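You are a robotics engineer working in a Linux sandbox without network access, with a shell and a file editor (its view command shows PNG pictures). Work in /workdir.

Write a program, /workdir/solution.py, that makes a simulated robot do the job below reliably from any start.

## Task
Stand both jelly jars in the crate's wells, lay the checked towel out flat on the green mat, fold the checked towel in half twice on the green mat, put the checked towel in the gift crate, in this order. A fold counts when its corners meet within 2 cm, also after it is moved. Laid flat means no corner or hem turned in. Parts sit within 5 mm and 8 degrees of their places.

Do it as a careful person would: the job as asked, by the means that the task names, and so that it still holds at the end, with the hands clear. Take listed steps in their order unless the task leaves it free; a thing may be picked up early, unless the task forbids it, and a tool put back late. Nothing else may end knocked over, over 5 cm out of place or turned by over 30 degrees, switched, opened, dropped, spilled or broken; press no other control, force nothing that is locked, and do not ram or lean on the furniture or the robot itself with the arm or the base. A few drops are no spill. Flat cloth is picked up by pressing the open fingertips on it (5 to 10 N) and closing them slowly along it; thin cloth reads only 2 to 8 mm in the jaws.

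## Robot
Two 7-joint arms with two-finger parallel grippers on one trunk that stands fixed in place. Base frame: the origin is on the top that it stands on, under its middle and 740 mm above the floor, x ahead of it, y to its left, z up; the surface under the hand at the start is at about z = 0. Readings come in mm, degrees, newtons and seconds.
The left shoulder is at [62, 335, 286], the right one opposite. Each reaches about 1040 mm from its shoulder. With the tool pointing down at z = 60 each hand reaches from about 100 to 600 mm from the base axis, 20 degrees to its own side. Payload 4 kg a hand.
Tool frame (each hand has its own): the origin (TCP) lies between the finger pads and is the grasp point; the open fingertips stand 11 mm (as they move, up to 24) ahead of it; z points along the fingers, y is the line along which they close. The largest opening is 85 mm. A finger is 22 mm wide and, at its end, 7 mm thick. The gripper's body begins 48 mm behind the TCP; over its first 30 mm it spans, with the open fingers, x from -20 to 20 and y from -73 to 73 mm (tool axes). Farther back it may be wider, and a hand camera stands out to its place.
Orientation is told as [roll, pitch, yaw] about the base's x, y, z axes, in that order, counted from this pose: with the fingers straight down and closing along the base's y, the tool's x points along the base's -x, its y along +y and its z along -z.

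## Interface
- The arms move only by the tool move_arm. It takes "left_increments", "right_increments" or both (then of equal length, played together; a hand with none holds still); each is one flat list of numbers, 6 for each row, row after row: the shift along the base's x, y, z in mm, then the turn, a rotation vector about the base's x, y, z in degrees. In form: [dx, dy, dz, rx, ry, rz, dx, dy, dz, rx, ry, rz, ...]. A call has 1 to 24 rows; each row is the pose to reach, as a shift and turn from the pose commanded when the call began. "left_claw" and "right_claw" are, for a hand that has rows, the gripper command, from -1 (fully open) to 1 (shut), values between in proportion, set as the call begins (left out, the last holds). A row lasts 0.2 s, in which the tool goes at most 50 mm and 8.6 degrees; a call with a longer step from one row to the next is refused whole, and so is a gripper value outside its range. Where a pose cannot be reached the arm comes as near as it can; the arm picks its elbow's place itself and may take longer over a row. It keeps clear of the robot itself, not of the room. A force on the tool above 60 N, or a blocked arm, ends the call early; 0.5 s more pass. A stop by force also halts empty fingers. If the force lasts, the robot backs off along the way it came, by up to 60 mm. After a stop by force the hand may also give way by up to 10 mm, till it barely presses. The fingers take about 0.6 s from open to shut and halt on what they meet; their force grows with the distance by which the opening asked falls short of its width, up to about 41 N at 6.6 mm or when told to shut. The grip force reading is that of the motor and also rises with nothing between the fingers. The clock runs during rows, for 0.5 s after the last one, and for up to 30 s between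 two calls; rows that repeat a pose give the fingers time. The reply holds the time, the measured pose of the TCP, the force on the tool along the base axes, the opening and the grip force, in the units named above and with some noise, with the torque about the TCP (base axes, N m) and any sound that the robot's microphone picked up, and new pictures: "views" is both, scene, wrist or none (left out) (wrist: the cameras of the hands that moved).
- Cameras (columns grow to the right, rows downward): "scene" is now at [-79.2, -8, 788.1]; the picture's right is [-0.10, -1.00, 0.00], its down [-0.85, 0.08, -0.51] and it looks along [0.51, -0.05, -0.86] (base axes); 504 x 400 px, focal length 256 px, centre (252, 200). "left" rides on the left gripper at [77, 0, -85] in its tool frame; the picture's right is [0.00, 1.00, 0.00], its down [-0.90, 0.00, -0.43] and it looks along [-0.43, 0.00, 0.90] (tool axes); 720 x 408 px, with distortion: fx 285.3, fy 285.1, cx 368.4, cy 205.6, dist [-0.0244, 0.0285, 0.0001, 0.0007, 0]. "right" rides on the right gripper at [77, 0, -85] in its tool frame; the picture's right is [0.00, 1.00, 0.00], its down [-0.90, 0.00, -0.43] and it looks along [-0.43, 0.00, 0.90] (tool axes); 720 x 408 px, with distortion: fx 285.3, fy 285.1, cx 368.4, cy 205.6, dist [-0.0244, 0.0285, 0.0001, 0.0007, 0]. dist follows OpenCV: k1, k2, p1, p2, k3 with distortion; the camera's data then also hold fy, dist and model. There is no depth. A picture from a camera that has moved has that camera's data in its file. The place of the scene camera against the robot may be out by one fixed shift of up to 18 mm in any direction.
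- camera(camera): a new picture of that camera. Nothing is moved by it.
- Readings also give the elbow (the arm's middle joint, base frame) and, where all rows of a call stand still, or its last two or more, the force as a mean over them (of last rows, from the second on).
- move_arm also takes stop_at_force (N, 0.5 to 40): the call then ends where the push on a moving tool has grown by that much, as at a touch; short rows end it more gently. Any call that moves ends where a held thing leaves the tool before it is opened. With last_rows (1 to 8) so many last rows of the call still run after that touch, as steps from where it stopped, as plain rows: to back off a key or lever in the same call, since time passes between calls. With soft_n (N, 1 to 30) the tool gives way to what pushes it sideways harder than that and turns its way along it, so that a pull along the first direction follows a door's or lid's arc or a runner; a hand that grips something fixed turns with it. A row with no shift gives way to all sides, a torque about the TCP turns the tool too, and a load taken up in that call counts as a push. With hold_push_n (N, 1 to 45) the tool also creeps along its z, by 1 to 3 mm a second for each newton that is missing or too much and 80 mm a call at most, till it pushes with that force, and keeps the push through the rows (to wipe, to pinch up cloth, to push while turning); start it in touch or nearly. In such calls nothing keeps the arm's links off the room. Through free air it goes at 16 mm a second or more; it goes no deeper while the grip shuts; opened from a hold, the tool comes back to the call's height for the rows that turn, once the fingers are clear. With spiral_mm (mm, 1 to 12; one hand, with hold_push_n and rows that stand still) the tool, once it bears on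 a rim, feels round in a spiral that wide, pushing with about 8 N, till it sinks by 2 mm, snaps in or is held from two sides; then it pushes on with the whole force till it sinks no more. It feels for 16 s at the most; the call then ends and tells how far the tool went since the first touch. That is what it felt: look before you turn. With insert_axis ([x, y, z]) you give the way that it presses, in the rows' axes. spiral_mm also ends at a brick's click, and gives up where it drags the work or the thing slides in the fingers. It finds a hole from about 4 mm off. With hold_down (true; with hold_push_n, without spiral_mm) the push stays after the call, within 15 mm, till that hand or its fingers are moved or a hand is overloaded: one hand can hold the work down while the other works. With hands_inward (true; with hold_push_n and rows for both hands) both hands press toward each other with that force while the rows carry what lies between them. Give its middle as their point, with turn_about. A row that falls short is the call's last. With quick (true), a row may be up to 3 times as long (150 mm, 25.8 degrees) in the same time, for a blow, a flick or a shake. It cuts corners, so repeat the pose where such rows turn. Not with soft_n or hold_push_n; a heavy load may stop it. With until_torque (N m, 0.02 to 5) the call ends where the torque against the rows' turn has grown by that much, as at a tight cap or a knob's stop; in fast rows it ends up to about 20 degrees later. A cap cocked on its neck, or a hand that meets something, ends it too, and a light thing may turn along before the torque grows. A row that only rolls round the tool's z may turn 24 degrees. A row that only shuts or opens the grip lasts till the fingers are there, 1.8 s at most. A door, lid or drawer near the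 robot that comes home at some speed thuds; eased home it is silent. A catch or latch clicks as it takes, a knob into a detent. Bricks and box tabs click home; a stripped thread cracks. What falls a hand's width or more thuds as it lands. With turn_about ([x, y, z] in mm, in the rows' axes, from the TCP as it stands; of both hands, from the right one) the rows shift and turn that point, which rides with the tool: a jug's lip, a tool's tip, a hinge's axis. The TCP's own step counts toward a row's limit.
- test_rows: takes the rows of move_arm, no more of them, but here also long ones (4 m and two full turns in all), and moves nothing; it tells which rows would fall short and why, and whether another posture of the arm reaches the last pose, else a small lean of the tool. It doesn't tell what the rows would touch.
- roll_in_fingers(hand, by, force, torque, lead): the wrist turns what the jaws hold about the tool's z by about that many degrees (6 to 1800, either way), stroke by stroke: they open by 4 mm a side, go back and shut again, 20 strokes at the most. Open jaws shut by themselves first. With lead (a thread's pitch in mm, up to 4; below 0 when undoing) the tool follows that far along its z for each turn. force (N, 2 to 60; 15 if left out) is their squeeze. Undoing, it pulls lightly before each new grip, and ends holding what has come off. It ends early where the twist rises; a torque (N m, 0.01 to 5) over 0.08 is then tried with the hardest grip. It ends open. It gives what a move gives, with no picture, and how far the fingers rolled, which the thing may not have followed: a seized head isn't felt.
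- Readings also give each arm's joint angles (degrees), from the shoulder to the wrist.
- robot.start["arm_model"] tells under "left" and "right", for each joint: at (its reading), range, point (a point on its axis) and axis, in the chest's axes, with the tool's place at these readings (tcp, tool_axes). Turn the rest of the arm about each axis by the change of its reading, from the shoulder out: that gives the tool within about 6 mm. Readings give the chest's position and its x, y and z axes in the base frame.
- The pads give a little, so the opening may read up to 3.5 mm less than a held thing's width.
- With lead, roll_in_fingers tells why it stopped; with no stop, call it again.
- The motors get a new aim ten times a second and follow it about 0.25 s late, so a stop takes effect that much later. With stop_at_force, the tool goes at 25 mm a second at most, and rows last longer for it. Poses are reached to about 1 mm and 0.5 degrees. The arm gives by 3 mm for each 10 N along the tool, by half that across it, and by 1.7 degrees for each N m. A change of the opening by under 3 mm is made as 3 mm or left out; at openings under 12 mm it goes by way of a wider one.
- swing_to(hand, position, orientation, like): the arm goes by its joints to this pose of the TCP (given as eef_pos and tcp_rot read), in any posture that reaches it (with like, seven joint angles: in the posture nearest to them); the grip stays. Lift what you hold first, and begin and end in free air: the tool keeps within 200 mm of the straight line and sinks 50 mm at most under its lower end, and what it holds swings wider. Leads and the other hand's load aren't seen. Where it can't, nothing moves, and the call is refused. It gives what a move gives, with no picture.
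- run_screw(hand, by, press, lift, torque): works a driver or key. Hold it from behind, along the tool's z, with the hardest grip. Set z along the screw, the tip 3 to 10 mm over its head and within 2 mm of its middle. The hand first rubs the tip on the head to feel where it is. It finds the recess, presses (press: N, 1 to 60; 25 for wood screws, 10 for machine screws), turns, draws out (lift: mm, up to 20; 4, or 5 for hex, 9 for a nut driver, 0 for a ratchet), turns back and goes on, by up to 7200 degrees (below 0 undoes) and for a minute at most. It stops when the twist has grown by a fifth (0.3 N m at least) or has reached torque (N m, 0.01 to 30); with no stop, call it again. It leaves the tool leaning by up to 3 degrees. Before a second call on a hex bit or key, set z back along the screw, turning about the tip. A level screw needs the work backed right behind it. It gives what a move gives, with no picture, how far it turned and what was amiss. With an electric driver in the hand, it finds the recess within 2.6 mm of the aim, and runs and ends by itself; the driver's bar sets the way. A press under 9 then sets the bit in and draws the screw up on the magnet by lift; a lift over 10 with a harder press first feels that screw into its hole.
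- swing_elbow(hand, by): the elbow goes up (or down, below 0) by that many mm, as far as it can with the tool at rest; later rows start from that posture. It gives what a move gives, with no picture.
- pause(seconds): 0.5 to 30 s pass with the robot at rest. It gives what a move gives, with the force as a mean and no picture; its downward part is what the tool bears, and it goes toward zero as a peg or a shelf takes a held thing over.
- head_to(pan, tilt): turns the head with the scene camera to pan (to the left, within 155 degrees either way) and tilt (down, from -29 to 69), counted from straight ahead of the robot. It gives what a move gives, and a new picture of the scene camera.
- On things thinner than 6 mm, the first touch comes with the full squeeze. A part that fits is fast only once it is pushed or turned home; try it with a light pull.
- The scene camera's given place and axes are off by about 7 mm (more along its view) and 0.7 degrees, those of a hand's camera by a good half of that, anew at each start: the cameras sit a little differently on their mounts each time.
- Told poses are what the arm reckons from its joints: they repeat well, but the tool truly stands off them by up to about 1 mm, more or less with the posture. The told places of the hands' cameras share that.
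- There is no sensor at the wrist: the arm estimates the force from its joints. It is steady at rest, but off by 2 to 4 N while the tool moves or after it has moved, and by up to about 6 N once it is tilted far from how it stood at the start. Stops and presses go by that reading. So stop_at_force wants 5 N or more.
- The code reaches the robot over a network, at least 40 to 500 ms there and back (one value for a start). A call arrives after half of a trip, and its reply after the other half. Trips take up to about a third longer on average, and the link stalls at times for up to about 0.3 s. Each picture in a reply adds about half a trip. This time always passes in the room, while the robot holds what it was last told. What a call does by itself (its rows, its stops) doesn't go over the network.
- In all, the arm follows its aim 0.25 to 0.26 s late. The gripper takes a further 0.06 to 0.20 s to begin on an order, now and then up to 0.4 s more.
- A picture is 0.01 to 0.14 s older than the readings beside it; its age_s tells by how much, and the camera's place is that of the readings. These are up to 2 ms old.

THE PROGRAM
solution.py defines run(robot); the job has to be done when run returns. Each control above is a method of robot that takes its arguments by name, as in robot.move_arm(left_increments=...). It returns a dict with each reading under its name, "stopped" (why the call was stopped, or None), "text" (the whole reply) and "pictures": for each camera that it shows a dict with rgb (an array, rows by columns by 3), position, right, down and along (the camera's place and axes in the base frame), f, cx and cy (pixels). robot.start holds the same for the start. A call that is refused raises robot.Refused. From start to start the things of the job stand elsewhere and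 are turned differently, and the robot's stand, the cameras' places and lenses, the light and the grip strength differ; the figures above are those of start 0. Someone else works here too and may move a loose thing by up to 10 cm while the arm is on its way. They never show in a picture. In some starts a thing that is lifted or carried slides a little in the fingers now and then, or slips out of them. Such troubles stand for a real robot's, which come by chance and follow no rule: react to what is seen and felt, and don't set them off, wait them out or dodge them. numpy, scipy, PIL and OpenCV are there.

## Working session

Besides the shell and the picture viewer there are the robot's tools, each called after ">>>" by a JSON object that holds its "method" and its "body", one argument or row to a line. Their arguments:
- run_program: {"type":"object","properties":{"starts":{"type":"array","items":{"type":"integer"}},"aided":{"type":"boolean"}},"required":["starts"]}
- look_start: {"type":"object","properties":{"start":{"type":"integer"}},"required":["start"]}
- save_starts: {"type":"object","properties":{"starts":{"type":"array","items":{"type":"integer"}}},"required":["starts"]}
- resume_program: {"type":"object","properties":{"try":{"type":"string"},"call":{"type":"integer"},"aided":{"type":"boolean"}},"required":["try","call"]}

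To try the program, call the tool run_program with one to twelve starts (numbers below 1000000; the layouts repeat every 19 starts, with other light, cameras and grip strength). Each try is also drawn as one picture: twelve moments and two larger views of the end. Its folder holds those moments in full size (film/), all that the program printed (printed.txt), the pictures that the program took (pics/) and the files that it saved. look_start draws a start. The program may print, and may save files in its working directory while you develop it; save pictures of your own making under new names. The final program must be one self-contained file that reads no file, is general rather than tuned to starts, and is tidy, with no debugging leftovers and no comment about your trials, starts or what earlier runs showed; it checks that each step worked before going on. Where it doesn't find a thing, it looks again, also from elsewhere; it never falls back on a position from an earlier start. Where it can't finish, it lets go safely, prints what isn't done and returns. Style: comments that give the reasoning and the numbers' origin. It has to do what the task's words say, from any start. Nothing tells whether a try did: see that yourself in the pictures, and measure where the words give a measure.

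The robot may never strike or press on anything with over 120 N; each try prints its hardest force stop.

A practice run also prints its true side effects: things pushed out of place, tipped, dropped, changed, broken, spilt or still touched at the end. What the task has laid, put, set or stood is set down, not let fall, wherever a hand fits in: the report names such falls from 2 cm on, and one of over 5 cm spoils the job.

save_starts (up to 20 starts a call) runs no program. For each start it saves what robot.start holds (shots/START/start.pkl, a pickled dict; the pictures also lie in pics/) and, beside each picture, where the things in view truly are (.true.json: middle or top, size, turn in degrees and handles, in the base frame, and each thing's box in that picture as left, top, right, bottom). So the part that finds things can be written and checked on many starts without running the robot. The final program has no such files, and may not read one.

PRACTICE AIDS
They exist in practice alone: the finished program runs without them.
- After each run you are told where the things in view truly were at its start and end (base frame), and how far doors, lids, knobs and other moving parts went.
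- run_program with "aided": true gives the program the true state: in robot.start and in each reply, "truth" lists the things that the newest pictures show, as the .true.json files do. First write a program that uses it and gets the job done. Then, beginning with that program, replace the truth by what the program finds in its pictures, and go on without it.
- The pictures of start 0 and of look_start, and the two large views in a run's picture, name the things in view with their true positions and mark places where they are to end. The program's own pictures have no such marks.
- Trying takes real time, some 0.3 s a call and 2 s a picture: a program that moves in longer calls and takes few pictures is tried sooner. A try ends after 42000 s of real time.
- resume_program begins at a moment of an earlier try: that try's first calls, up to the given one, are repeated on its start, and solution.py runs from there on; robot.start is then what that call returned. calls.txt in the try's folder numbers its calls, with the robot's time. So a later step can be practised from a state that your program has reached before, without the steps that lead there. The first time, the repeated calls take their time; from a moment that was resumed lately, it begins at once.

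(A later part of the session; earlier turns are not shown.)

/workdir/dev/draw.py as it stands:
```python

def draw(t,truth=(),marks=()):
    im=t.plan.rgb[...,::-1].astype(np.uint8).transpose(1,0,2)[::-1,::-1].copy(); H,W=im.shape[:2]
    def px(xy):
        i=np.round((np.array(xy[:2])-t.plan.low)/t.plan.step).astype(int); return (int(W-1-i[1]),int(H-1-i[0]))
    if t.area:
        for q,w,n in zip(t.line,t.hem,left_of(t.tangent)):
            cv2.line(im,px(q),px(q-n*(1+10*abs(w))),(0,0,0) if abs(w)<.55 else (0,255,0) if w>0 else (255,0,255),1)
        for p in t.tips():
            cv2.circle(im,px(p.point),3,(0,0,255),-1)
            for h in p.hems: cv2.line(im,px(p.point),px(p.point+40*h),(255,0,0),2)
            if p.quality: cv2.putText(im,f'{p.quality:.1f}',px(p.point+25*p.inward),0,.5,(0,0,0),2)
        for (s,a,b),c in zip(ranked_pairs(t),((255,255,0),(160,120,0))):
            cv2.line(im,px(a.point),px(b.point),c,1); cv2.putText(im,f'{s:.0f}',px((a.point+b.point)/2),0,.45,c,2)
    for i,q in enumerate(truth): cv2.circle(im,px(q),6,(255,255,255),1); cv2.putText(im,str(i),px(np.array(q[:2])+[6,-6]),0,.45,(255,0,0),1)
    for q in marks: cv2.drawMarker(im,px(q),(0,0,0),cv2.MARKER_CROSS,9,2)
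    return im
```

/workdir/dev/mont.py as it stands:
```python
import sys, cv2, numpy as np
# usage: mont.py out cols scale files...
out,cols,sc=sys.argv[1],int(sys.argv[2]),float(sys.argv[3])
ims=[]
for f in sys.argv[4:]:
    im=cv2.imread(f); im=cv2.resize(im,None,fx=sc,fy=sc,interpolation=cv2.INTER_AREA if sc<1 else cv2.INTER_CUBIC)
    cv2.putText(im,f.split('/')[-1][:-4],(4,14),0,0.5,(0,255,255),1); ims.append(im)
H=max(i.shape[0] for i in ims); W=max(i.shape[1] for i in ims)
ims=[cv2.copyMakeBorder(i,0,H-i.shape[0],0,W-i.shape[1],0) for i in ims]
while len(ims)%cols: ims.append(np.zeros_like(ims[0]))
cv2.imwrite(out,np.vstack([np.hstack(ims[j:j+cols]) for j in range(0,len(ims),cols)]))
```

```bash
cd /workdir; cat src/30_arms.py src/40_bench.py src/70_run.py
```

```text
# ---------------------------------------------------------------- moving the arms

def hand_pose(xy, z, yaw, lean=(0, 0)):
    """A pose is the place of the shut fingertips, the hand's yaw, and how far the
    wrist leans from upright towards x and y. The fingers close across the yaw's heading."""
    return np.array([xy[0], xy[1], z, yaw, lean[0], lean[1]], float)


def shifted(pose, by=(0, 0), z=None):
    return hand_pose(pose[:2] + by, pose[2] if z is None else z, pose[3], pose[4:])


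def tool_frame(pose):
    lean = Rotation.from_rotvec([-pose[5], pose[4], 0], degrees=True)
    axes = (lean * Rotation.from_euler("z", pose[3], degrees=True)).as_matrix() @ FINGERS_DOWN
    return pose[:3] - FINGER * axes[:, 2], axes


def camera_pose(xy, z, yaw, pitch):
    """The pose that puts a hand's camera at a place; at CAMERA_TILT it looks straight down."""
    pose = hand_pose((0, 0), 0, yaw, pitch * heading(yaw))
    tcp, axes = tool_frame(pose)
    pose[:3] = np.r_[xy, z] - tcp - axes @ CAMERA
    return pose


def wrist_offset(hand, pose):
    """The way from the shoulder to the wrist, whose length the elbow limits."""
    lean = np.radians(np.hypot(*pose[4:]))
    up = np.r_[np.sin(lean) * unit(pose[4:]), np.cos(lean)]
    return pose[:3] + (FINGER + WRIST) * up - SHOULDERS[hand]


def in_reach(hand, pose, margin=6):
    span = np.linalg.norm(wrist_offset(hand, pose))
    return NEAREST + margin < span < FARTHEST - margin


def leaned_into_reach(hand, pose):
    pose = pose.copy()
    while not in_reach(hand, pose, 0) and np.hypot(*pose[4:]) < 55:
        offset = wrist_offset(hand, pose)
        step = unit(offset[:2]) * (0.5 if np.linalg.norm(offset) < 2 * NEAREST else -0.5)
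        pose[4:] += step
        if step @ offset[:2] < 0 and np.linalg.norm(offset[:2]) < 50:
            break
    return pose


def level_pose(hand, xy, z, yaw):
    """The most upright pose in reach that keeps both fingertips level, or None.
    Leaning far towards the camera's side would lower the camera onto the table."""
    for lean in sorted(range(-24 - int(z / 2.5), 46), key=abs):
        pose = hand_pose(xy, z, yaw, lean * heading(yaw))
        if in_reach(hand, pose):
            return pose
    return None


def gap_between(poses):
    """The room between the two hands, each taken as the balls of HAND_HULL."""
    left, right = (tcp + HAND_HULL[:, :3] @ axes.T for tcp, axes in map(tool_frame, poses.values()))
    return (dist(left[:, None], right) - HAND_HULL[:, 3:] - HAND_HULL[:, 3]).min()


def subdivided(ways, step, turn):
    """Waypoints (hands by points by 6) with points put in between, in step for all hands."""
    points = [ways[:, 0]]
    for a, b in zip(np.moveaxis(ways[:, :-1], 1, 0), np.moveaxis(ways[:, 1:], 1, 0)):
        angle = np.abs(b[:, 3] - a[:, 3]) + dist(a[:, 4:], b[:, 4:])
        count = int(max(dist(a[:, :3], b[:, :3]).max() / step, angle.max() / turn)) + 1
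        points += list(np.linspace(a, b, count + 1)[1:])
    return np.stack(points, 1)


def increments(frames, origin):
    """Rows for the robot. Turns are counted on past half a circle, so that the
    way from row to row is the short one."""
    rows, last = [], np.zeros(3)
    for tcp, axes in frames:
        turn = Rotation.from_matrix(axes @ origin[1].T).as_rotvec(degrees=True)
        last = min(turn, turn - 360 * unit(turn), key=lambda option: dist(option, last))
        rows += [*(tcp - origin[0]), *last]
    return [float(value) for value in rows]


class Arms:
    """Moves the hands along paths: a dict that gives a list of poses for each hand."""

    def __init__(self, robot):
        self.robot, self.reading = robot, robot.start

    def frame(self, hand):
        turn = Rotation.from_euler("xyz", self.reading[hand + "_tcp_rot"], degrees=True)
        return np.array(self.reading[hand + "_eef_pos"], float), turn.as_matrix() @ FINGERS_DOWN

    def pose(self, hand):
        tcp, axes = self.frame(hand)
        tip, up = tcp + FINGER * axes[:, 2], -axes[:, 2]
        lean = unit(up[:2]) * np.degrees(np.arccos(min(up[2], 1)))
        upright = Rotation.from_rotvec([lean[1], -lean[0], 0], degrees=True).apply(-axes[:, 0])
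        return hand_pose(tip, tip[2], wrapped(bearing(upright), 130 * SIDE[hand]), lean)

    def width(self, hand):
        return self.reading[hand + "_grip_width"]

    def force(self, hand):
        return self.reading[hand + "_contact_force"][2]

    def time_left(self):
        return PATIENCE - (self.reading["time"] - self.robot.start["time"])

    def rows(self, paths, step, turn):
        """The poses of each hand row by row, leaned where the arm needs it."""
        count = max(map(len, paths.values())) + 1
        ways = [[self.pose(hand), *path] for hand, path in paths.items()]
        ways = subdivided(np.array([way + way[-1:] * (count - len(way)) for way in ways]), step, turn)
        for hand, way in zip(paths, ways):
            way[1:] = np.reshape([leaned_into_reach(hand, pose) for pose in way[1:]], (-1, 6))
        return dict(zip(paths, subdivided(ways, step, turn)[:, 1:]))

    def can_follow(self, paths):
        step = 120
        while max(map(len, (rows := self.rows(paths, step, step / 2)).values())) > 24:
            step *= 1.3
        try:
            reply = self.robot.test_rows(**{
                hand + "_increments": increments(map(tool_frame, way), self.frame(hand))
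                for hand, way in rows.items()})
        except self.robot.Refused:
            return False
        return "fall short" not in reply["text"]

    def move(self, paths, openings=None, step=45, rest=0, views=None, **options):
        """Follow the paths, at most `step` mm a row, then stand for `rest` rows. The
        openings are set at the outset. Returns False where a guarded move is stopped."""
        # A row may turn by 8.6 degrees, and a call may have 24 rows.
        rows = self.rows({hand: path or [self.pose(hand)] for hand, path in paths.items()}, step, 8.2)
        frames = {hand: [tool_frame(pose) for pose in [*way, *way[-1:].repeat(rest, 0)]]
                  for hand, way in rows.items()}
        origins = {hand: self.frame(hand) for hand in paths}
        for hand, opening in (openings or {}).items():
            options[hand + "_claw"] = 1 - 2 * opening / OPEN
        count = max(map(len, frames.values()))
        for first in range(0, count, 24):
            for hand, way in frames.items():
                options[hand + "_increments"] = increments(way[first:first + 24], origins[hand])
                origins[hand] = way[first:first + 24][-1]
            if views and first + 24 >= count:
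                options["views"] = views
            try:
                self.reading = self.robot.move_arm(**options)
            except self.robot.Refused as refusal:
                raise Setback(refusal) from refusal
            stopped = self.reading["stopped"]
            # Fingertips that slide on cloth are told that it has left them; that is no mishap.
            if stopped and not ("hold_push_n" in options and "left the tool" in stopped):
                if "stop_at_force" in options:
                    return False
                raise Setback(stopped)
        if "hold_push_n" not in options:
            for hand, way in rows.items():
                # The first move after a press ends a few mm off in height.
                if (np.abs(self.pose(hand) - way[-1]) > (8, 8, 15, 6, 6, 6)).any():
                    raise Setback(f"the {hand} hand fell short")
        return True

    def press(self, hands, force, **options):
        """Creep down until each hand bears on what is below it. The push outlasts the call."""
        for _ in range(3):
            self.move(dict.fromkeys(hands, []), rest=5, hold_push_n=force, **options)
            if all(self.force(hand) > force - 2 for hand in hands):
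                return

    def try_move(self, *args, **options):
        """For the way out of a setback, where a further stop is no reason to stay."""
        try:
            return self.move(*args, **options)
        except Setback:
            return False

    def swing(self, hand, pose):
        """Go to a pose with the elbow up and outward. Rows let it drift, in the end
        into the other arm's way or round behind the shoulder."""
        tcp, axes = tool_frame(pose)
        turn = Rotation.from_matrix(axes @ FINGERS_DOWN).as_euler("xyz", degrees=True)
        drift = np.subtract(self.reading[hand + "_joint angles"], ELBOW_OUT[hand])[:3]
        if dist(tcp, self.frame(hand)[0]) > 10 or np.abs(drift).max() > 30:
            try:
                self.reading = self.robot.swing_to(hand=hand, position=tcp.tolist(),
                                                   orientation=turn.tolist(), like=ELBOW_OUT[hand])
            except self.robot.Refused:
                self.try_move(self.over({hand: pose}))

    def over(self, poses):
        """Paths that rise clear of jars and cloth, cross over and come down to the poses."""
        paths = {}
        for hand, pose in poses.items():
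            start, end = (shifted(p, z=max(p[2], TRAVEL)) for p in (self.pose(hand), pose))
            # The turn is over before the hands come close to each other.
            paths[hand] = [start, np.r_[0.3 * start[:3] + 0.7 * end[:3], end[3:]], end, pose]
        return paths


# ---------------------------------------------------------------- looking around

class Bench:
    """What is known of the table: the poses of mat and crate and the cameras' errors."""

    def __init__(self, arms):
        self.arms = arms
        self.mounts = {hand: np.zeros(6) for hand in HANDS}
        self.boxes, self.edge = {}, None

    @property
    def mat(self):
        return self.boxes[MAT]

    @property
    def crate(self):
        return self.boxes[CRATE]

    def view(self, camera):
        return View(self.arms.reading["pictures"][camera], camera, self.mounts.get(camera, np.zeros(6)))

    def look(self, poses):
        arms, openings = self.arms, dict.fromkeys(poses, OPEN)
        if not arms.try_move(arms.over(poses), openings, rest=1, views="wrist"):
            self.park()
            arms.move(arms.over(poses), openings, rest=1, views="wrist")
        return {hand: self.view(hand) for hand in poses}

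    def parked(self, hand):
        """A pose high over the hand's own side, out of the other one's way and sight."""
        y = self.mat[1] + 130 if MAT in self.boxes else 0
        return hand_pose((420, y + 290 * SIDE[hand]), 260, 90 * SIDE[hand])

    def aside(self):
        """A pose of the left hand that leaves the crate to the right one."""
        return hand_pose(self.crate[:2] + (130, 340), 300, 90)

    def park(self):
        for hand in HANDS:
            self.arms.swing(hand, self.parked(hand))

    def search(self, hand):
        """Views of a hand's half of the table from ever new places."""
        other, = set(HANDS) - {hand}
        for x, y in ((330, 280), (540, 280), (540, 40), (330, 40), (330, 480), (520, 480)):
            eye = camera_pose((x, y * SIDE[hand]), 430, 90 * SIDE[hand], 10)
            self.arms.swing(other, self.parked(other))
            self.arms.swing(hand, eye)
            yield self.look({hand: eye})[hand]

    def find(self, kind, views, hand):
        """Take a box's pose from the first view in which its outline fits, looking on if need be."""
        for view in itertools.chain(views, self.search(hand)):
            if kind in self.boxes and self.refit(kind, self.boxes[kind], view):
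                return
            if self.refit(kind, find_box(view, kind), view):
                return
        raise Setback("the mat or the crate is nowhere to be seen")

    def refit(self, kind, guess, view):
        # Outline points are 8 mm apart, so this asks for 10 cm of edge in each direction.
        fresh = {kind: guess}
        if guess is None or fit_boxes([view], fresh)[kind] < 12:
            return False
        self.boxes.update(fresh)
        return True

    def survey(self):
        """Find mat and crate, then see each from the opposite side to correct the cameras."""
        self.park()
        views = self.look({hand: camera_pose((390, 270 * SIDE[hand]), 470, 0, 22) for hand in HANDS})
        self.find(MAT, [views["right"], views["left"]], "right")
        self.find(CRATE, [views["left"], views["right"]], "left")
        again = self.look({"left": camera_pose(self.crate[:2] + (150, 10), 380, 180, 8),
                           "right": camera_pose(self.mat[:2] + (170, -60), 380, -180, 8)})
        fit_boxes([*views.values(), *again.values()], self.boxes, self.mounts)
        self.find_edge([again["right"], views["right"]])

    def find_edge(self, views):
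        """Where, across the mat, the table ends on the right: its grey gives way to the brown floor."""
        guess = -MAT.size[1] / 2 - 48
        points = placed(self.mat, [(x, guess) for x in range(0, 190, 8)])
        outward = np.tile(heading(self.mat[2] - 90), (len(points), 1))
        for view in itertools.chain(views, self.search("right")):
            shift, good = find_steps(view, (-1, 0, 1), points, outward, 0, 36, 0.1)
            if good.sum() > 10 and np.subtract(*np.percentile(shift[good], (75, 25))) < 3:
                self.edge = guess - np.median(shift[good])
                return
        raise Setback("the table's edge is nowhere to be seen")

    def look_at_crate(self):
        """A view of the crate, which is found anew in it, as it may have been moved."""
        eye = camera_pose(placed(self.crate, (150, 60)), 420, 180, 12)
        view = self.look({"left": eye, "right": self.parked("right")})["left"]
        self.find(CRATE, [view], "left")
        return view

    def look_in_bay(self):
        """The towel in the crate. From here the bay just fits between the picture's top and the fingers."""
        bay = np.r_[placed(self.crate, BAY_MIDDLE), self.crate[2]]
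        view = self.look({"right": camera_pose(placed(bay, (32, 0)), 315, bay[2], 20), "left": self.aside()})["right"]
        return TowelInBay(view, bay[:2], CRATE_FLOOR + 8, bay)

    def off_walls(self, xy):
        """How far a point, inside the bay or outside the crate, is from the nearest wall."""
        local = local_to(self.crate, xy)
        return max((np.abs(local) - CRATE.size / 2).max(), (BAY_SIZE / 2 - np.abs(local - BAY_MIDDLE)).min())

    def has_room(self, pose):
        """Whether both fingertips come down on the table, and they, the gripper
        body and the camera stay off the crate and its jars."""
        tcp, axes = tool_frame(pose)
        hull = [(0, y, FINGER) for y in (-30, 30)] + [(0, y, -48) for y in (-73, 73)]
        hull += [(CAMERA[0] + 15, y, CAMERA[2] + 15) for y in (-45, 0, 45)]
        points = tcp + np.array(hull) @ axes.T
        local = local_to(self.crate, points[:, :2])
        on_crate = (np.abs(local) < CRATE.size / 2 + 18).all(1) & (points[:, 2] < CRATE.height + 12)
        on_jar = (dist(local[:, None], WELLS).min(1) < JAR_RADIUS + 25) & (points[:, 2] < JAR_HEIGHT + 20)
        return not (on_crate | on_jar).any() and local_to(self.mat, pose[:2])[1] > self.edge + 35

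    def framing(self, hand, points):
        """The lowest camera pose that shows the points between the picture's top and the fingers."""
        options = []
        for turn, pitch in itertools.product((0, 90, 180), (26, 20, 12, 4, -4)):
            yaw = turn * SIDE[hand]
            local = local_to(np.array([0, 0, yaw]), points)
            low, high = local.min(0), local.max(0)
            # The picture's top is 34 degrees off its centre, the fingertips 6.5.
            top, bottom = np.tan(np.radians(np.array([-34, 6.5]) + CAMERA_TILT - pitch))
            height = max((high - low)[0] / (bottom - top), (high - low)[1] / 2.1, 340)
            place = placed(np.array([0, 0, yaw]), (low[0] - top * height, (low + high)[1] / 2))
            pose = camera_pose(place, height, yaw, pitch)
            cost = height + 0.4 * abs(yaw - self.arms.pose(hand)[3]) + 1.5 * (26 - pitch)
            cramped = wrist_offset(hand, pose)[0] < 80 or not in_reach(hand, pose)
            options.append((cost + 1000 * cramped, len(options), pose))
        for _, _, pose in sorted(options):
            if self.arms.can_follow(self.arms.over({hand: pose, "left": self.parked("left")})):
                return pose
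        raise Setback("no camera can be brought over the towel")

    def towel_in(self, view, centre, z):
        """The crate's wood and the floor beside the table have much the towel's colour."""
        floor = np.r_[placed(self.mat, (0, self.edge - 500)), self.mat[2]], (2000, 1000)
        return Towel(view, centre, z, [(self.crate, CRATE.size + 24), floor])

    def look_at_towel(self, expected, z=3.0):
        """The towel, whole, where the points `expected` say or wherever else it lies."""
        elsewhere = self.search("right")
        for _ in range(8):
            if expected is None:
                view, centre = next(elsewhere, None), self.mat[:2] + (150, 0)
                if view is None:
                    break
            else:
                view = self.look({"right": self.framing("right", expected),
                                  "left": self.parked("left")})["right"]
                centre = np.mean(expected, 0)
            towel = self.towel_in(view, centre, z)
            if towel.area < 0.05 * TOWEL_LONG * TOWEL_SHORT:
                expected = None
            elif towel.cut.any() or expected is None:
                expected = towel.line - left_of(towel.tangent) * np.where(towel.cut, 70, 25)[:, None]
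            else:
                self.park()
                return towel
        raise Setback("the towel is nowhere to be seen whole")


# ---------------------------------------------------------------- the job

def fold_into_crate(cloth):
    """Spread, fold and stow the towel; whatever does not come off is begun anew from wherever it then lies."""
    bench = cloth.bench
    # The first look takes in the table beyond the mat; if the towel is not there, it is searched for.
    expected = placed(bench.mat, [(x, y) for x in (110, 460) for y in (-250, 130)])
    while True:
        folder = Folder(cloth, cloth.spread(expected))
        print("The towel lies flat on the mat.")
        try:
            folder.fold_lengthwise()
            folder.fold_across()
            print("It is folded twice.")
            folder.draw_to_edge()
            folder.stow()
            return
        except Setback as setback:
            if bench.arms.time_left() < ONE_ROUND:
                raise
            print("Beginning the towel again:", setback)
            expected = cloth.let_go()
            if expected is None and folder.lifted:
                expected = cloth.clear_bay()
            if expected is None:
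                expected = folder.towel.line


def run(robot):
    bench = Bench(Arms(robot))
    jars, cloth = Jars(bench), Cloth(bench)
    undone = "the jars and the towel"
    try:
        bench.survey()
        jars.stand_both()
        print("Both jars stand in their wells.")
        undone = "the towel"
        fold_into_crate(cloth)
        print("It lies in the crate.")
        undone = "the jars"
        bench.park()
        jars.stand_both()  # a last look, which mends whatever has happened to them since
    except Setback as setback:
        print(f"Not done: {undone}, as {setback}.")
    cloth.let_go()
```

```bash
cd /workdir; cat src/20_towel.py; cat runs/100_start309/printed.txt; cat runs/100_start310/printed.txt
```

```text
# ---------------------------------------------------------------- the towel

class Towel:
    """The towel's outline in one view, and which stretches of it are hems."""

    STEP = 2.0  # spacing of the outline's points

    def __init__(self, view, centre, z, keep_out=()):
        plan = self.plan = Plan(view, np.subtract(centre, (400, 420)), np.add(centre, (400, 420)),
                                z, 1.25)
        self.dye = blur(log_ratio(plan.rgb, 0, 2), 0.8)
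        self.mask = self.segment(keep_out)
        self.area = self.mask.sum() * plan.step ** 2
        if self.area > 0:
            self.trace()

    def segment(self, keep_out):
        """The dark checks show as dots of dye that nothing else on the table has.
        All three shades are equally bright in the red channel, so the region is
        grown from the dots up to the strongest edge in that channel."""
        plan, px = self.plan, 1 / self.plan.step
        free = plan.seen.copy()
        for pose, size in keep_out:
            free &= ~plan.inside(pose, size)
        yellow = blur(log_ratio(plan.rgb, 1, 2), 2 * px)
        dots = cv2.morphologyEx(yellow, cv2.MORPH_TOPHAT, disc(15 * px)) > 0.25
        dots &= free & (log_ratio(plan.rgb, 0, 1) > 0.2) & (plan.rgb[..., 0] > 60)
        dots = cv2.morphologyEx(dots.astype(np.uint8), cv2.MORPH_OPEN, disc(2 * px))
        groups, count = ndimage.label(ndimage.distance_transform_edt(1 - dots) < 24 * px)
        if dots.sum() < 600 * px * px:
            return np.zeros_like(free)
        sizes = [ndimage.label(dots * (groups == k + 1))[1] for k in range(count)]
        dots = dots * (groups == np.argmax(sizes) + 1)
        away = ndimage.distance_transform_edt(1 - dots) * plan.step
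        red = blur(plan.rgb[..., 0], 1)
        bright = red / (blur(red * dots, 20 * px) / (blur(dots, 20 * px) + 1e-6) + 1)
        # Overexposed orange turns yellow-green, but the mat is far darker.
        green = (blur(share(plan.rgb, MAT.mix), 1) > MAT.contrast) & (bright < 0.75)
        grey = (away > 35) & (away < 80) & free & ~green
        cast = np.percentile(self.dye[grey], 30) if grey.sum() > 500 else 0.0
        warm = (self.dye > cast + 0.3) & (bright > 0.7) & (away < 28) & ~green & free
        cool = (self.dye < cast + 0.08) & (bright < 0.9)
        seeds = np.zeros(free.shape, np.int32)
        seeds[cv2.erode((green | cool | (bright < 0.4)).astype(np.uint8), disc(1)) > 0] = 1
        seeds[away > 34] = 1
        seeds[cv2.erode(warm.astype(np.uint8), disc(2)) > 0] = 2
        # What is out of sight seeds neither side, and its black border lets nothing through.
        relief = np.repeat((red * free).astype(np.uint8)[..., None], 3, -1)
        grown = (cv2.watershed(relief, seeds * free) == 2) & free
        grown = cv2.morphologyEx(grown.astype(np.uint8), cv2.MORPH_CLOSE, disc(3))
        parts, count = ndimage.label(cv2.morphologyEx(grown, cv2.MORPH_OPEN, disc(2)))
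        if count == 0:
            return np.zeros_like(free)
        return ndimage.binary_fill_holes(parts == np.bincount(parts.ravel())[1:].argmax() + 1)

    def trace(self):
        plan = self.plan
        contour = max(cv2.findContours(self.mask.astype(np.uint8), cv2.RETR_EXTERNAL,
                                       cv2.CHAIN_APPROX_NONE)[0], key=len)
        if cv2.contourArea(contour, True) < 0:
            contour = contour[::-1]
        line = ndimage.gaussian_filter1d(plan.low + contour[:, 0] * plan.step, 1.5, 0, mode="wrap")
        along = np.r_[0, np.cumsum(dist(line, np.roll(line, -1, 0)))]
        even = np.arange(0, along[-1], self.STEP)
        line = np.stack([np.interp(even, along[:-1], c, period=along[-1]) for c in line.T], -1)
        self.tangent = unit(np.roll(line, -6, 0) - np.roll(line, 6, 0))
        inward = left_of(self.tangent)
        # The mask ends one pixel short of the edge.
        self.line = line - plan.step * inward
        self.cut = plan.read(plan.seen, self.line - 5 * inward) < 0.5

        # Beside a hem the stripes run parallel to the outline, and a dyed stripe
        # begins right at the hem or half a period in. Folds cut the checks anywhere.
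        depth = np.arange(3, 3 + PERIOD, 1.5)
        strip = np.minimum(plan.read(self.dye, self.line[:, None] + depth[:, None] * inward[:, None]), 1.6)
        strip -= strip.mean(1, keepdims=True)
        span = int(PERIOD / self.STEP)
        wave = ndimage.uniform_filter1d(strip @ np.exp(-2j * np.pi * depth / PERIOD), span, mode="wrap")
        power = ndimage.uniform_filter1d((strip ** 2).sum(1), span, mode="wrap")
        wave *= np.exp(2j * np.pi * HEM_PHASE / PERIOD) / np.sqrt(power * len(depth) / 2 + 1e-6)
        self.hem = np.where(self.cut, 0, wave.real - 0.5 * np.sign(wave.real) * np.minimum(
            np.abs(wave.imag), 2 * np.abs(wave.real)))

    def stretch(self, index, start, end):
        """Indices of the outline from `start` to `end` mm past a point (before it if negative)."""
        steps = np.arange(abs(start), abs(end), self.STEP) / self.STEP
        return (index + np.sign(end) * steps).astype(int) % len(self.line)

    def tips(self):
        """The places where the outline turns outward sharply."""
        line = self.line
        back, on = unit(np.roll(line, 12, 0) - line), unit(np.roll(line, -12, 0) - line)
        turn = np.degrees(np.arctan2((left_of(-back) * on).sum(1), (-back * on).sum(1)))
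        peaks = (turn > 35) & (turn == ndimage.maximum_filter1d(turn, 35, mode="wrap"))
        found = [self.tip_at(i) for i in np.flatnonzero(peaks) if not self.cut[i]]
        found.sort(key=lambda tip: -tip.quality)
        return [tip for i, tip in enumerate(found)
                if all(dist(tip.point, better.point) > 30 for better in found[:i])]

    def tip_at(self, index):
        """A tip is a corner of the towel where two hems meet at a right angle. The
        hems are also tried further out, past a curled or turned-in end."""
        point = self.line[index]
        near = self.plan.xy[self.mask]
        tip = Tip(point, unit(near[dist(near, point) < 55].mean(0) - point))
        for start, end, worth in ((10, 64, 1.0), (35, 95, 0.8), (60, 120, 0.6)):
            sides = [self.stretch(index, sign * start, sign * end) for sign in (1, -1)]
            lines = [fit_line(self.line[side]) for side in sides]
            hems = np.array([direction for _, direction in lines])
            hemlike = min(abs(self.hem[side[7:]].mean()) for side in sides)
            if hemlike < 0.55 or left_of(hems[0]) @ hems[1] < np.cos(np.radians(20)):
                continue
            corner = crossing(*lines)
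            gap = dist(self.line, corner).min()
            quality = worth * np.clip((40 - gap) / 34, 0, 1)
            if quality > tip.quality:
                tip = Tip(corner, unit(hems.sum(0)), hems, quality, gap)
        return tip

    def hem_ends(self):
        """Points 16 mm short of where a hem leaves the outline; gaps of 20 mm are bridged."""
        found = []
        for sign in (1, -1):
            hem = ndimage.maximum_filter1d(sign * self.hem > 0.55, 11, mode="wrap")
            hem = ndimage.minimum_filter1d(hem, 11 + 16, mode="wrap")
            found += [Tip(self.line[i], left_of(self.tangent[i]))
                      for i in np.flatnonzero(hem != np.roll(hem, 1))]
        return found

    def hem_between(self, a, b):
        """How much of the straight way from a to b has a hem beside it."""
        along = unit(b - a)
        local = (self.line - a) @ np.array([along, left_of(along)]).T
        beside = (local[:, 0] > 0) & (local[:, 0] < dist(a, b)) & (np.abs(local[:, 1]) < 35)
        beside &= np.abs(self.tangent @ along) > 0.9
        return abs(self.hem[beside & (np.abs(self.hem) > 0.55)].sum()) * self.STEP

    def beside(self, a, b, band):
        """Which points of the outline run along the straight way from a to b."""
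        local = local_to(np.r_[a, bearing(b - a)], self.line)
        return (np.abs(local[:, 1]) < band) & (self.tangent @ unit(b - a) > 0.8)

    def quad(self):
        """The corners of an outline with four sides, in the order near right, far right,
        far left, near left. A side may be bowed, so in the end only its parts near a corner count."""
        corners = cv2.boxPoints(cv2.minAreaRect(self.line.astype(np.float32))).astype(float)
        middle = corners.mean(0)
        corners = np.array(sorted(corners, key=lambda c: bearing(c - middle)))
        for band, reach in ((25, np.inf), (25, 130), (8, 110)):
            fitted = []
            for k, corner in enumerate(corners):
                lines = []
                for a, b in ((corners[k - 1], corner), (corner, corners[k - 3])):
                    side = self.beside(a, b, band) & (dist(self.line, corner) < reach)
                    lines.append(fit_line(self.line[side]) if side.sum() > 10 else (a, unit(b - a)))
                fitted.append(crossing(*lines))
            corners = np.array(fitted)
        return corners

    def hemmed(self):
        """The least share that any of the four sides has of one and the same hem; a side
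        that is turned in cuts the checks elsewhere. The corners blur the last 30 mm."""
        corners, shares = self.quad(), []
        for a, b in zip(corners, np.roll(corners, -1, 0)):
            local = local_to(np.r_[a, bearing(b - a)], self.line)
            hem = self.hem[(np.abs(local - (dist(a, b) / 2, 0)) < (dist(a, b) / 2 - 30, 40)).all(1)]
            shares.append(max((hem > 0.3).sum(), (hem < -0.3).sum()) / max(len(hem), 1))
        return min(shares)

    def misfit(self, size):
        """How far the outline is from a rectangle of this size that lies along the
        mat's sides: the worst error of a side, and the most that a corner lacks."""
        corners = self.quad()
        sides = dist(corners, np.roll(corners, -1, 0))
        return np.abs(sides - np.tile(size, 2)).max(), max(dist(self.line, corner).min() for corner in corners)

    def halfway(self, a, b, inset):
        """The point `inset` inside the side from corner a to corner b that halves the cloth.
        The checks are centred on the towel, so it is on the nearest edge of a stripe,
        even where a ruffled end makes the outline's middle a few mm out."""
        along = unit(b - a)
        point = (a + b) / 2 + 25 * left_of(along)
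        run, band = np.arange(-PERIOD, PERIOD, 1.0), np.arange(-9, 9, 2.0)
        strip = self.plan.read(self.dye, point + run[:, None, None] * along + band[:, None] * left_of(along))
        strip = np.minimum(strip, 1.6).mean(1)
        dyed = np.angle((strip - strip.mean()) @ np.exp(2j * np.pi * run / PERIOD)) * PERIOD / (2 * np.pi)
        return self.inside_edge(point + (dyed % (PERIOD / 2) - PERIOD / 4) * along, left_of(along), inset)

    def inside_edge(self, point, inward, inset):
        """The point, moved along `inward` to lie `inset` inside the outline a finger's width around."""
        local = local_to(np.r_[point, bearing(inward)], self.line)
        edge = (np.abs(local[:, 1]) < 14) & (np.abs(local[:, 0]) < 60)
        if not edge.any():
            raise Setback("the towel's edge is not straight")
        return point + (np.percentile(local[edge, 0], 25) + inset) * inward

    def corner_frame(self, number):
        """A corner of the quad, and the ways from it along the long and the short side."""
        corners = self.quad()
        sides = corners[[number - 1, number - 3]] - corners[number]
        return corners[number], unit(sides[np.argsort(-dist(sides, 0))])

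    def stripes(self, corner, ways):
        """The two sets of stripes near a corner: the direction across each, and how
        far from the corner the middle of a dyed stripe lies, give or take whole periods."""
        offsets = self.plan.xy - corner
        weight = np.maximum(1 - (dist(offsets, 56 * ways.sum(0)) / 48) ** 2, 0)
        near = weight > 0
        dye = np.minimum(self.dye[near], 1.6)
        dye = weight[near] * (dye - np.average(dye, weights=weight[near]))
        normals, depths = [], []
        for way in ways:
            trials = heading(bearing(way) + np.arange(-12, 12.1, 0.5)).T
            waves = dye @ np.exp(2j * np.pi / PERIOD * offsets[near] @ trials.T)
            best = np.abs(waves).argmax()
            normals.append(trials[best])
            depths.append(np.angle(waves[best]) * PERIOD / (2 * np.pi))
        return np.array(normals), np.array(depths)

    def first_stripes(self, number):
        """Which of the two possible depths the first dyed stripes have at a corner of the flat towel."""
        _, depths = self.stripes(*self.corner_frame(number))
        return STRIPE_DEPTHS + PERIOD / 2 * np.round((depths - STRIPE_DEPTHS) / (PERIOD / 2))

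    def top_corner(self, number, first_stripes, short=0):
        """Where the top layer's own corner lies. Against the layers below its edge hardly
        shows, but its checks tell, up to whole periods. So it is sought from 8 mm outside
        the outline to 28 mm inside, or further in if it is expected to fall `short` lengthwise."""
        corner, ways = self.corner_frame(number)
        corner = corner + max(short - 10, 0) * ways[0]
        normals, depths = self.stripes(corner, ways)
        return corner + np.linalg.solve(normals, (depths - first_stripes + 8) % PERIOD - 8)


class TowelInBay(Towel):
    """The towel in the crate, whose wood can have the very colour of the half-dyed checks."""

    def segment(self, bay):
        """The white and the dark checks form a chessboard that reaches every edge, so its hull
        is the outline. They are the palest and the darkest quarter of the cloth in the bay's middle."""
        plan = self.plan
        middle = plan.inside(bay, (3 * PERIOD, 3 * PERIOD))
        white, half, dark = np.percentile(self.dye[middle], (12, 50, 88))
        red = blur(plan.rgb[..., 0], 1)
        if dark - half < 0.6:
            return np.zeros_like(middle)
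        checks = np.zeros_like(middle)
        for shade, least in ((self.dye < 0.4 * white + 0.6 * half, 0.8), (self.dye > 0.3 * half + 0.7 * dark, 0.94)):
            checks |= shade & (red > least * np.median(red[shade & middle]))
        checks &= plan.seen & plan.inside(bay, BAY_SIZE + 8)
        checks = cv2.morphologyEx(checks.astype(np.uint8), cv2.MORPH_OPEN, disc(1))
        parts, count = ndimage.label(cv2.dilate(checks, disc(4)))
        if count == 0:
            return np.zeros_like(middle)
        checks *= parts == np.bincount(parts.ravel())[1:].argmax() + 1
        return cv2.fillConvexPoly(np.zeros_like(checks), cv2.convexHull(cv2.findNonZero(checks)), 1) > 0


class Tip:
    """A point of the outline; `quality` runs from 0 for a mere fold to 1 for a
    corner of the towel that lies flat, and `gap` is how much of a corner is missing."""

    def __init__(self, point, inward, hems=(), quality=0.0, gap=0.0):
        self.point, self.inward, self.hems, self.quality, self.gap = point, inward, hems, quality, gap

    def hem_towards(self, other):
        """The hem that runs from this corner to another point, if one does."""
        along = unit(other.point - self.point)
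        return next((hem for hem in self.hems if hem @ along > np.cos(np.radians(20))), None)


def fit_line(points):
    """A point on the line through the points and its direction, from first to last."""
    fit = cv2.fitLine(points.astype(np.float32), cv2.DIST_L1, 0, 0.01, 0.01).ravel().astype(float)
    return fit[2:], fit[:2] * (1 if fit[:2] @ (points[-1] - points[0]) >= 0 else -1)


def crossing(first, second):
    (a, u), (b, v) = first, second
    return a + u * ((b - a) @ left_of(v)) / (u @ left_of(v) + 1e-9)


def ranked_pairs(towel):
    """Pairs of places to hold the towel up by, the most promising first.

    Held by two corners of a hem it hangs flat. Held by one corner and a point
    on one of its hems, that corner's other hem hangs straight and offers two
    corners next time. Held by any two far points, it trails a corner. A hem
    that is not in sight all the way may have a flap on it, which stays draped over it."""
    pairs = []
    for a, b in itertools.combinations(towel.tips() + towel.hem_ends(), 2):
        span = dist(a.point, b.point)
        if span < 190:
            continue
        ends = [p.quality * (p.hem_towards(q) is not None) for p, q in ((a, b), (b, a))]
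        if span > TOWEL_LONG + 25:
            ends = [0, 0]
        long = span > TOWEL_SHORT + 35
        uncovered = min(towel.hem_between(a.point, b.point) / (0.85 * span - 25), 1) ** 2
        worth = max(ends) * (800 if long else 400) + min(ends) * (400 if span > TOWEL_SHORT - 35 else 100)
        score = span * (0.8 + 0.6 * uncovered) + worth * (0.3 + 0.7 * uncovered)
        pairs.append((score, a, b))
    return sorted(pairs, key=lambda pair: -pair[0])

Both jars stand in their wells.
Not done: the towel, as the towel does not lie flat.
Trying a jar again: stopped in row 1 (left hand): the held thing left the tool; the commanded pose is now the measured one
Trying a jar again: the jar does not lie where it was seen
Trying a jar again: the jar does not lie where it was seen
Trying a jar again: the jar does not lie where it was seen
Trying a jar again: the jar does not lie where it was seen
Trying a jar again: the jar does not lie where it was seen
Trying a jar again: the jar does not lie where it was seen
Trying a jar again: the jar does not lie where it was seen
Trying a jar again: the jar does not lie where it was seen
Not done: the jars and the towel, as a jar is not in its well.
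```

```bash
cd /workdir; cat dev/un.py; ls runs/100_start310; sed -n 20,60p runs/100_start310/calls.txt | cut -c1-200; ls runs/100_start310/pics | grep png | head -40; cat dev/j1.py; cat dev/build.sh
```

```text
"""Replay the perception on the pictures of an unaided run."""
import sys; sys.path.insert(0,'/workdir/dev')
import glob,json,cv2,numpy as np,types,os
np.set_printoptions(precision=1,suppress=True,linewidth=200)
M=types.ModuleType('m'); exec(''.join(open(f).read() for f in sorted(glob.glob('/workdir/src/*.py'))),M.__dict__)
def pic(f):
    p=json.load(open(f[:-4]+'.json')); p['rgb']=cv2.imread(f)[...,::-1]; return p
def files(run,cam): return sorted(glob.glob(f'/workdir/runs/{run}/pics/*_{cam}.png'))
def survey(run):
    b=M.Bench(None); V=[{h:M.View(pic(files(run,h)[i]),h) for h in M.HANDS} for i in (1,2)]
    b.search=lambda h: iter(())
    b.find(M.MAT,[V[0]['right'],V[0]['left']],'right'); b.find(M.CRATE,[V[0]['left'],V[0]['right']],'left')
    M.fit_boxes([*V[0].values(),*V[1].values()],b.boxes,b.mounts); b.find_edge([V[1]['right'],V[0]['right']]); return b
def view(b,f):
    cam=f[:-4].split('_')[-1]; return M.View(pic(f),cam,b.mounts[cam])
calls.txt
film
film.png
pics
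printed.txt
solution.py
20 64.5 s move_arm
21 68.2 s move_arm
22 70.0 s move_arm
23 71.4 s move_arm
24 74.0 s move_arm
25 76.0 s move_arm
26 77.4 s move_arm
27 78.1 s move_arm
28 80.1 s move_arm
29 81.1 s move_arm
30 84.3 s move_arm
31 92.5 s swing_to
32 94.3 s move_arm
33 98.2 s swing_to
34 100.0 s move_arm
35 103.2 s swing_to
36 105.0 s move_arm
37 108.0 s swing_to
38 109.8 s move_arm
39 115.0 s swing_to
40 116.8 s move_arm
41 119.7 s swing_to
42 121.5 s move_arm
43 125.2 s move_arm
44 127.0 s move_arm
45 128.1 s move_arm
46 132.9 s move_arm
47 138.9 s swing_to
48 140.7 s move_arm
49 144.5 s swing_to
50 146.3 s move_arm
51 149.6 s swing_to
52 151.4 s move_arm
53 154.4 s swing_to
54 156.2 s move_arm
55 161.3 s swing_to
56 163.2 s move_arm
57 166.0 s swing_to
58 167.8 s move_arm
59 171.5 s move_arm
60 173.4 s move_arm
000_left.png
000_right.png
000_scene.png
004_left.png
004_right.png
007_left.png
007_right.png
008_left.png
008_right.png
012_left.png
013_left.png
015_left.png
028_left.png
028_right.png
030_left.png
031_left.png
042_left.png
042_right.png
045_left.png
048_left.png
050_left.png
053_left.png
056_left.png
058_left.png
060_left.png
064_left.png
064_right.png
067_left.png
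069_left.png
072_left.png
075_left.png
077_left.png
080_left.png
081_left.png
085_left.png
085_right.png
088_left.png
090_left.png
093_left.png
095_left.png
# lay one jar on its side somewhere, then let the program recover
CASES = {  # layout: (place relative to the crate, bearing of the fall)
 0: ((270, 20), 0), 1: ((-20, 136), 0), 2: ((-60, 0), 60), 3: ((-80, 150), 200), 4: ((230, -60), 250), 5: ((250, 130), 130),
 7: ((60, 139), 180), 8: ((260, 60), 300), 10: ((207, -20), 90), 11: ((20, 170), 270), 14: ((280, 0), 180), 16: ((0, -60), 180), 9: ((270, 100), 100)}
def setup(k):
    _S["cap"] = 1500; _S["layout"] = k
def _run(robot):
    bench = Bench(Arms(robot)); jars = Jars(bench); arms = bench.arms
    bench.survey()
    rel, fall = CASES[_S["layout"]]
    empty, loose, _ = jars.take_stock()
    jars.pick(loose[0], loose[1:]); jars.seat(0, loose[1:]); jars.let_go()
    empty, loose, _ = jars.take_stock()
    jars.pick(loose[0], [])
    start = arms.pose("left")
    yaw = min(wrapped(fall + np.array([0, 180]), 130), key=lambda y: abs(y - 130))
    spot = placed(bench.crate, rel); floor = 5 * (abs(rel[1]) < 90 and rel[0] < 100)
    own = start[4:] @ heading(start[3]) * heading(yaw)
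    up = hand_pose(spot, 160, yaw, own); tilt = own + 44 * heading(fall)
    arms.try_move({"left": [shifted(start, z=160), up, hand_pose(spot, 120, yaw, tilt), hand_pose(spot, 70, yaw, tilt)]}, step=30)
    arms.try_move({"left": [hand_pose(spot, 35, yaw, tilt)]}, step=10, stop_at_force=8)
    arms.try_move({"left": []}, {"left": 85}, rest=1)
    arms.try_move({"left": [shifted(arms.pose("left"), z=160)]})
    show = Jars.take_stock
    def take_stock(self):
        r = show(self)
        J = [(t["centre"], t["tilt"], t["yaw"]) for t in arms.reading.get("truth") or [] if "jar" in t["name"]]
        _log("STOCK", r, J); _S["sum"].append(f"stock {len(r[0])},{len(r[1])},{len(r[2])}")
        return r
    Jars.take_stock = take_stock
    try: jars.stand_both()
    except Setback as s: print("Not done", s)
#!/bin/bash
# build.sh [setup file]: with a setup file, a development build
cd /workdir
if [ -n "$1" ]; then cat src/*.py dev/draw.py dev/hook.py $1 > solution.py; else cat src/*.py > solution.py; fi
python3 -m py_compile solution.py && wc -l solution.py
```

```bash
cd /workdir; python3 dev/mont.py /tmp/m.png 2 1.0 runs/100_start310/pics/042_left.png runs/100_start310/pics/045_left.png runs/100_start310/pics/048_left.png runs/100_start310/pics/053_left.png runs/100_start310/pics/060_left.png
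```

```text
(no output)
```

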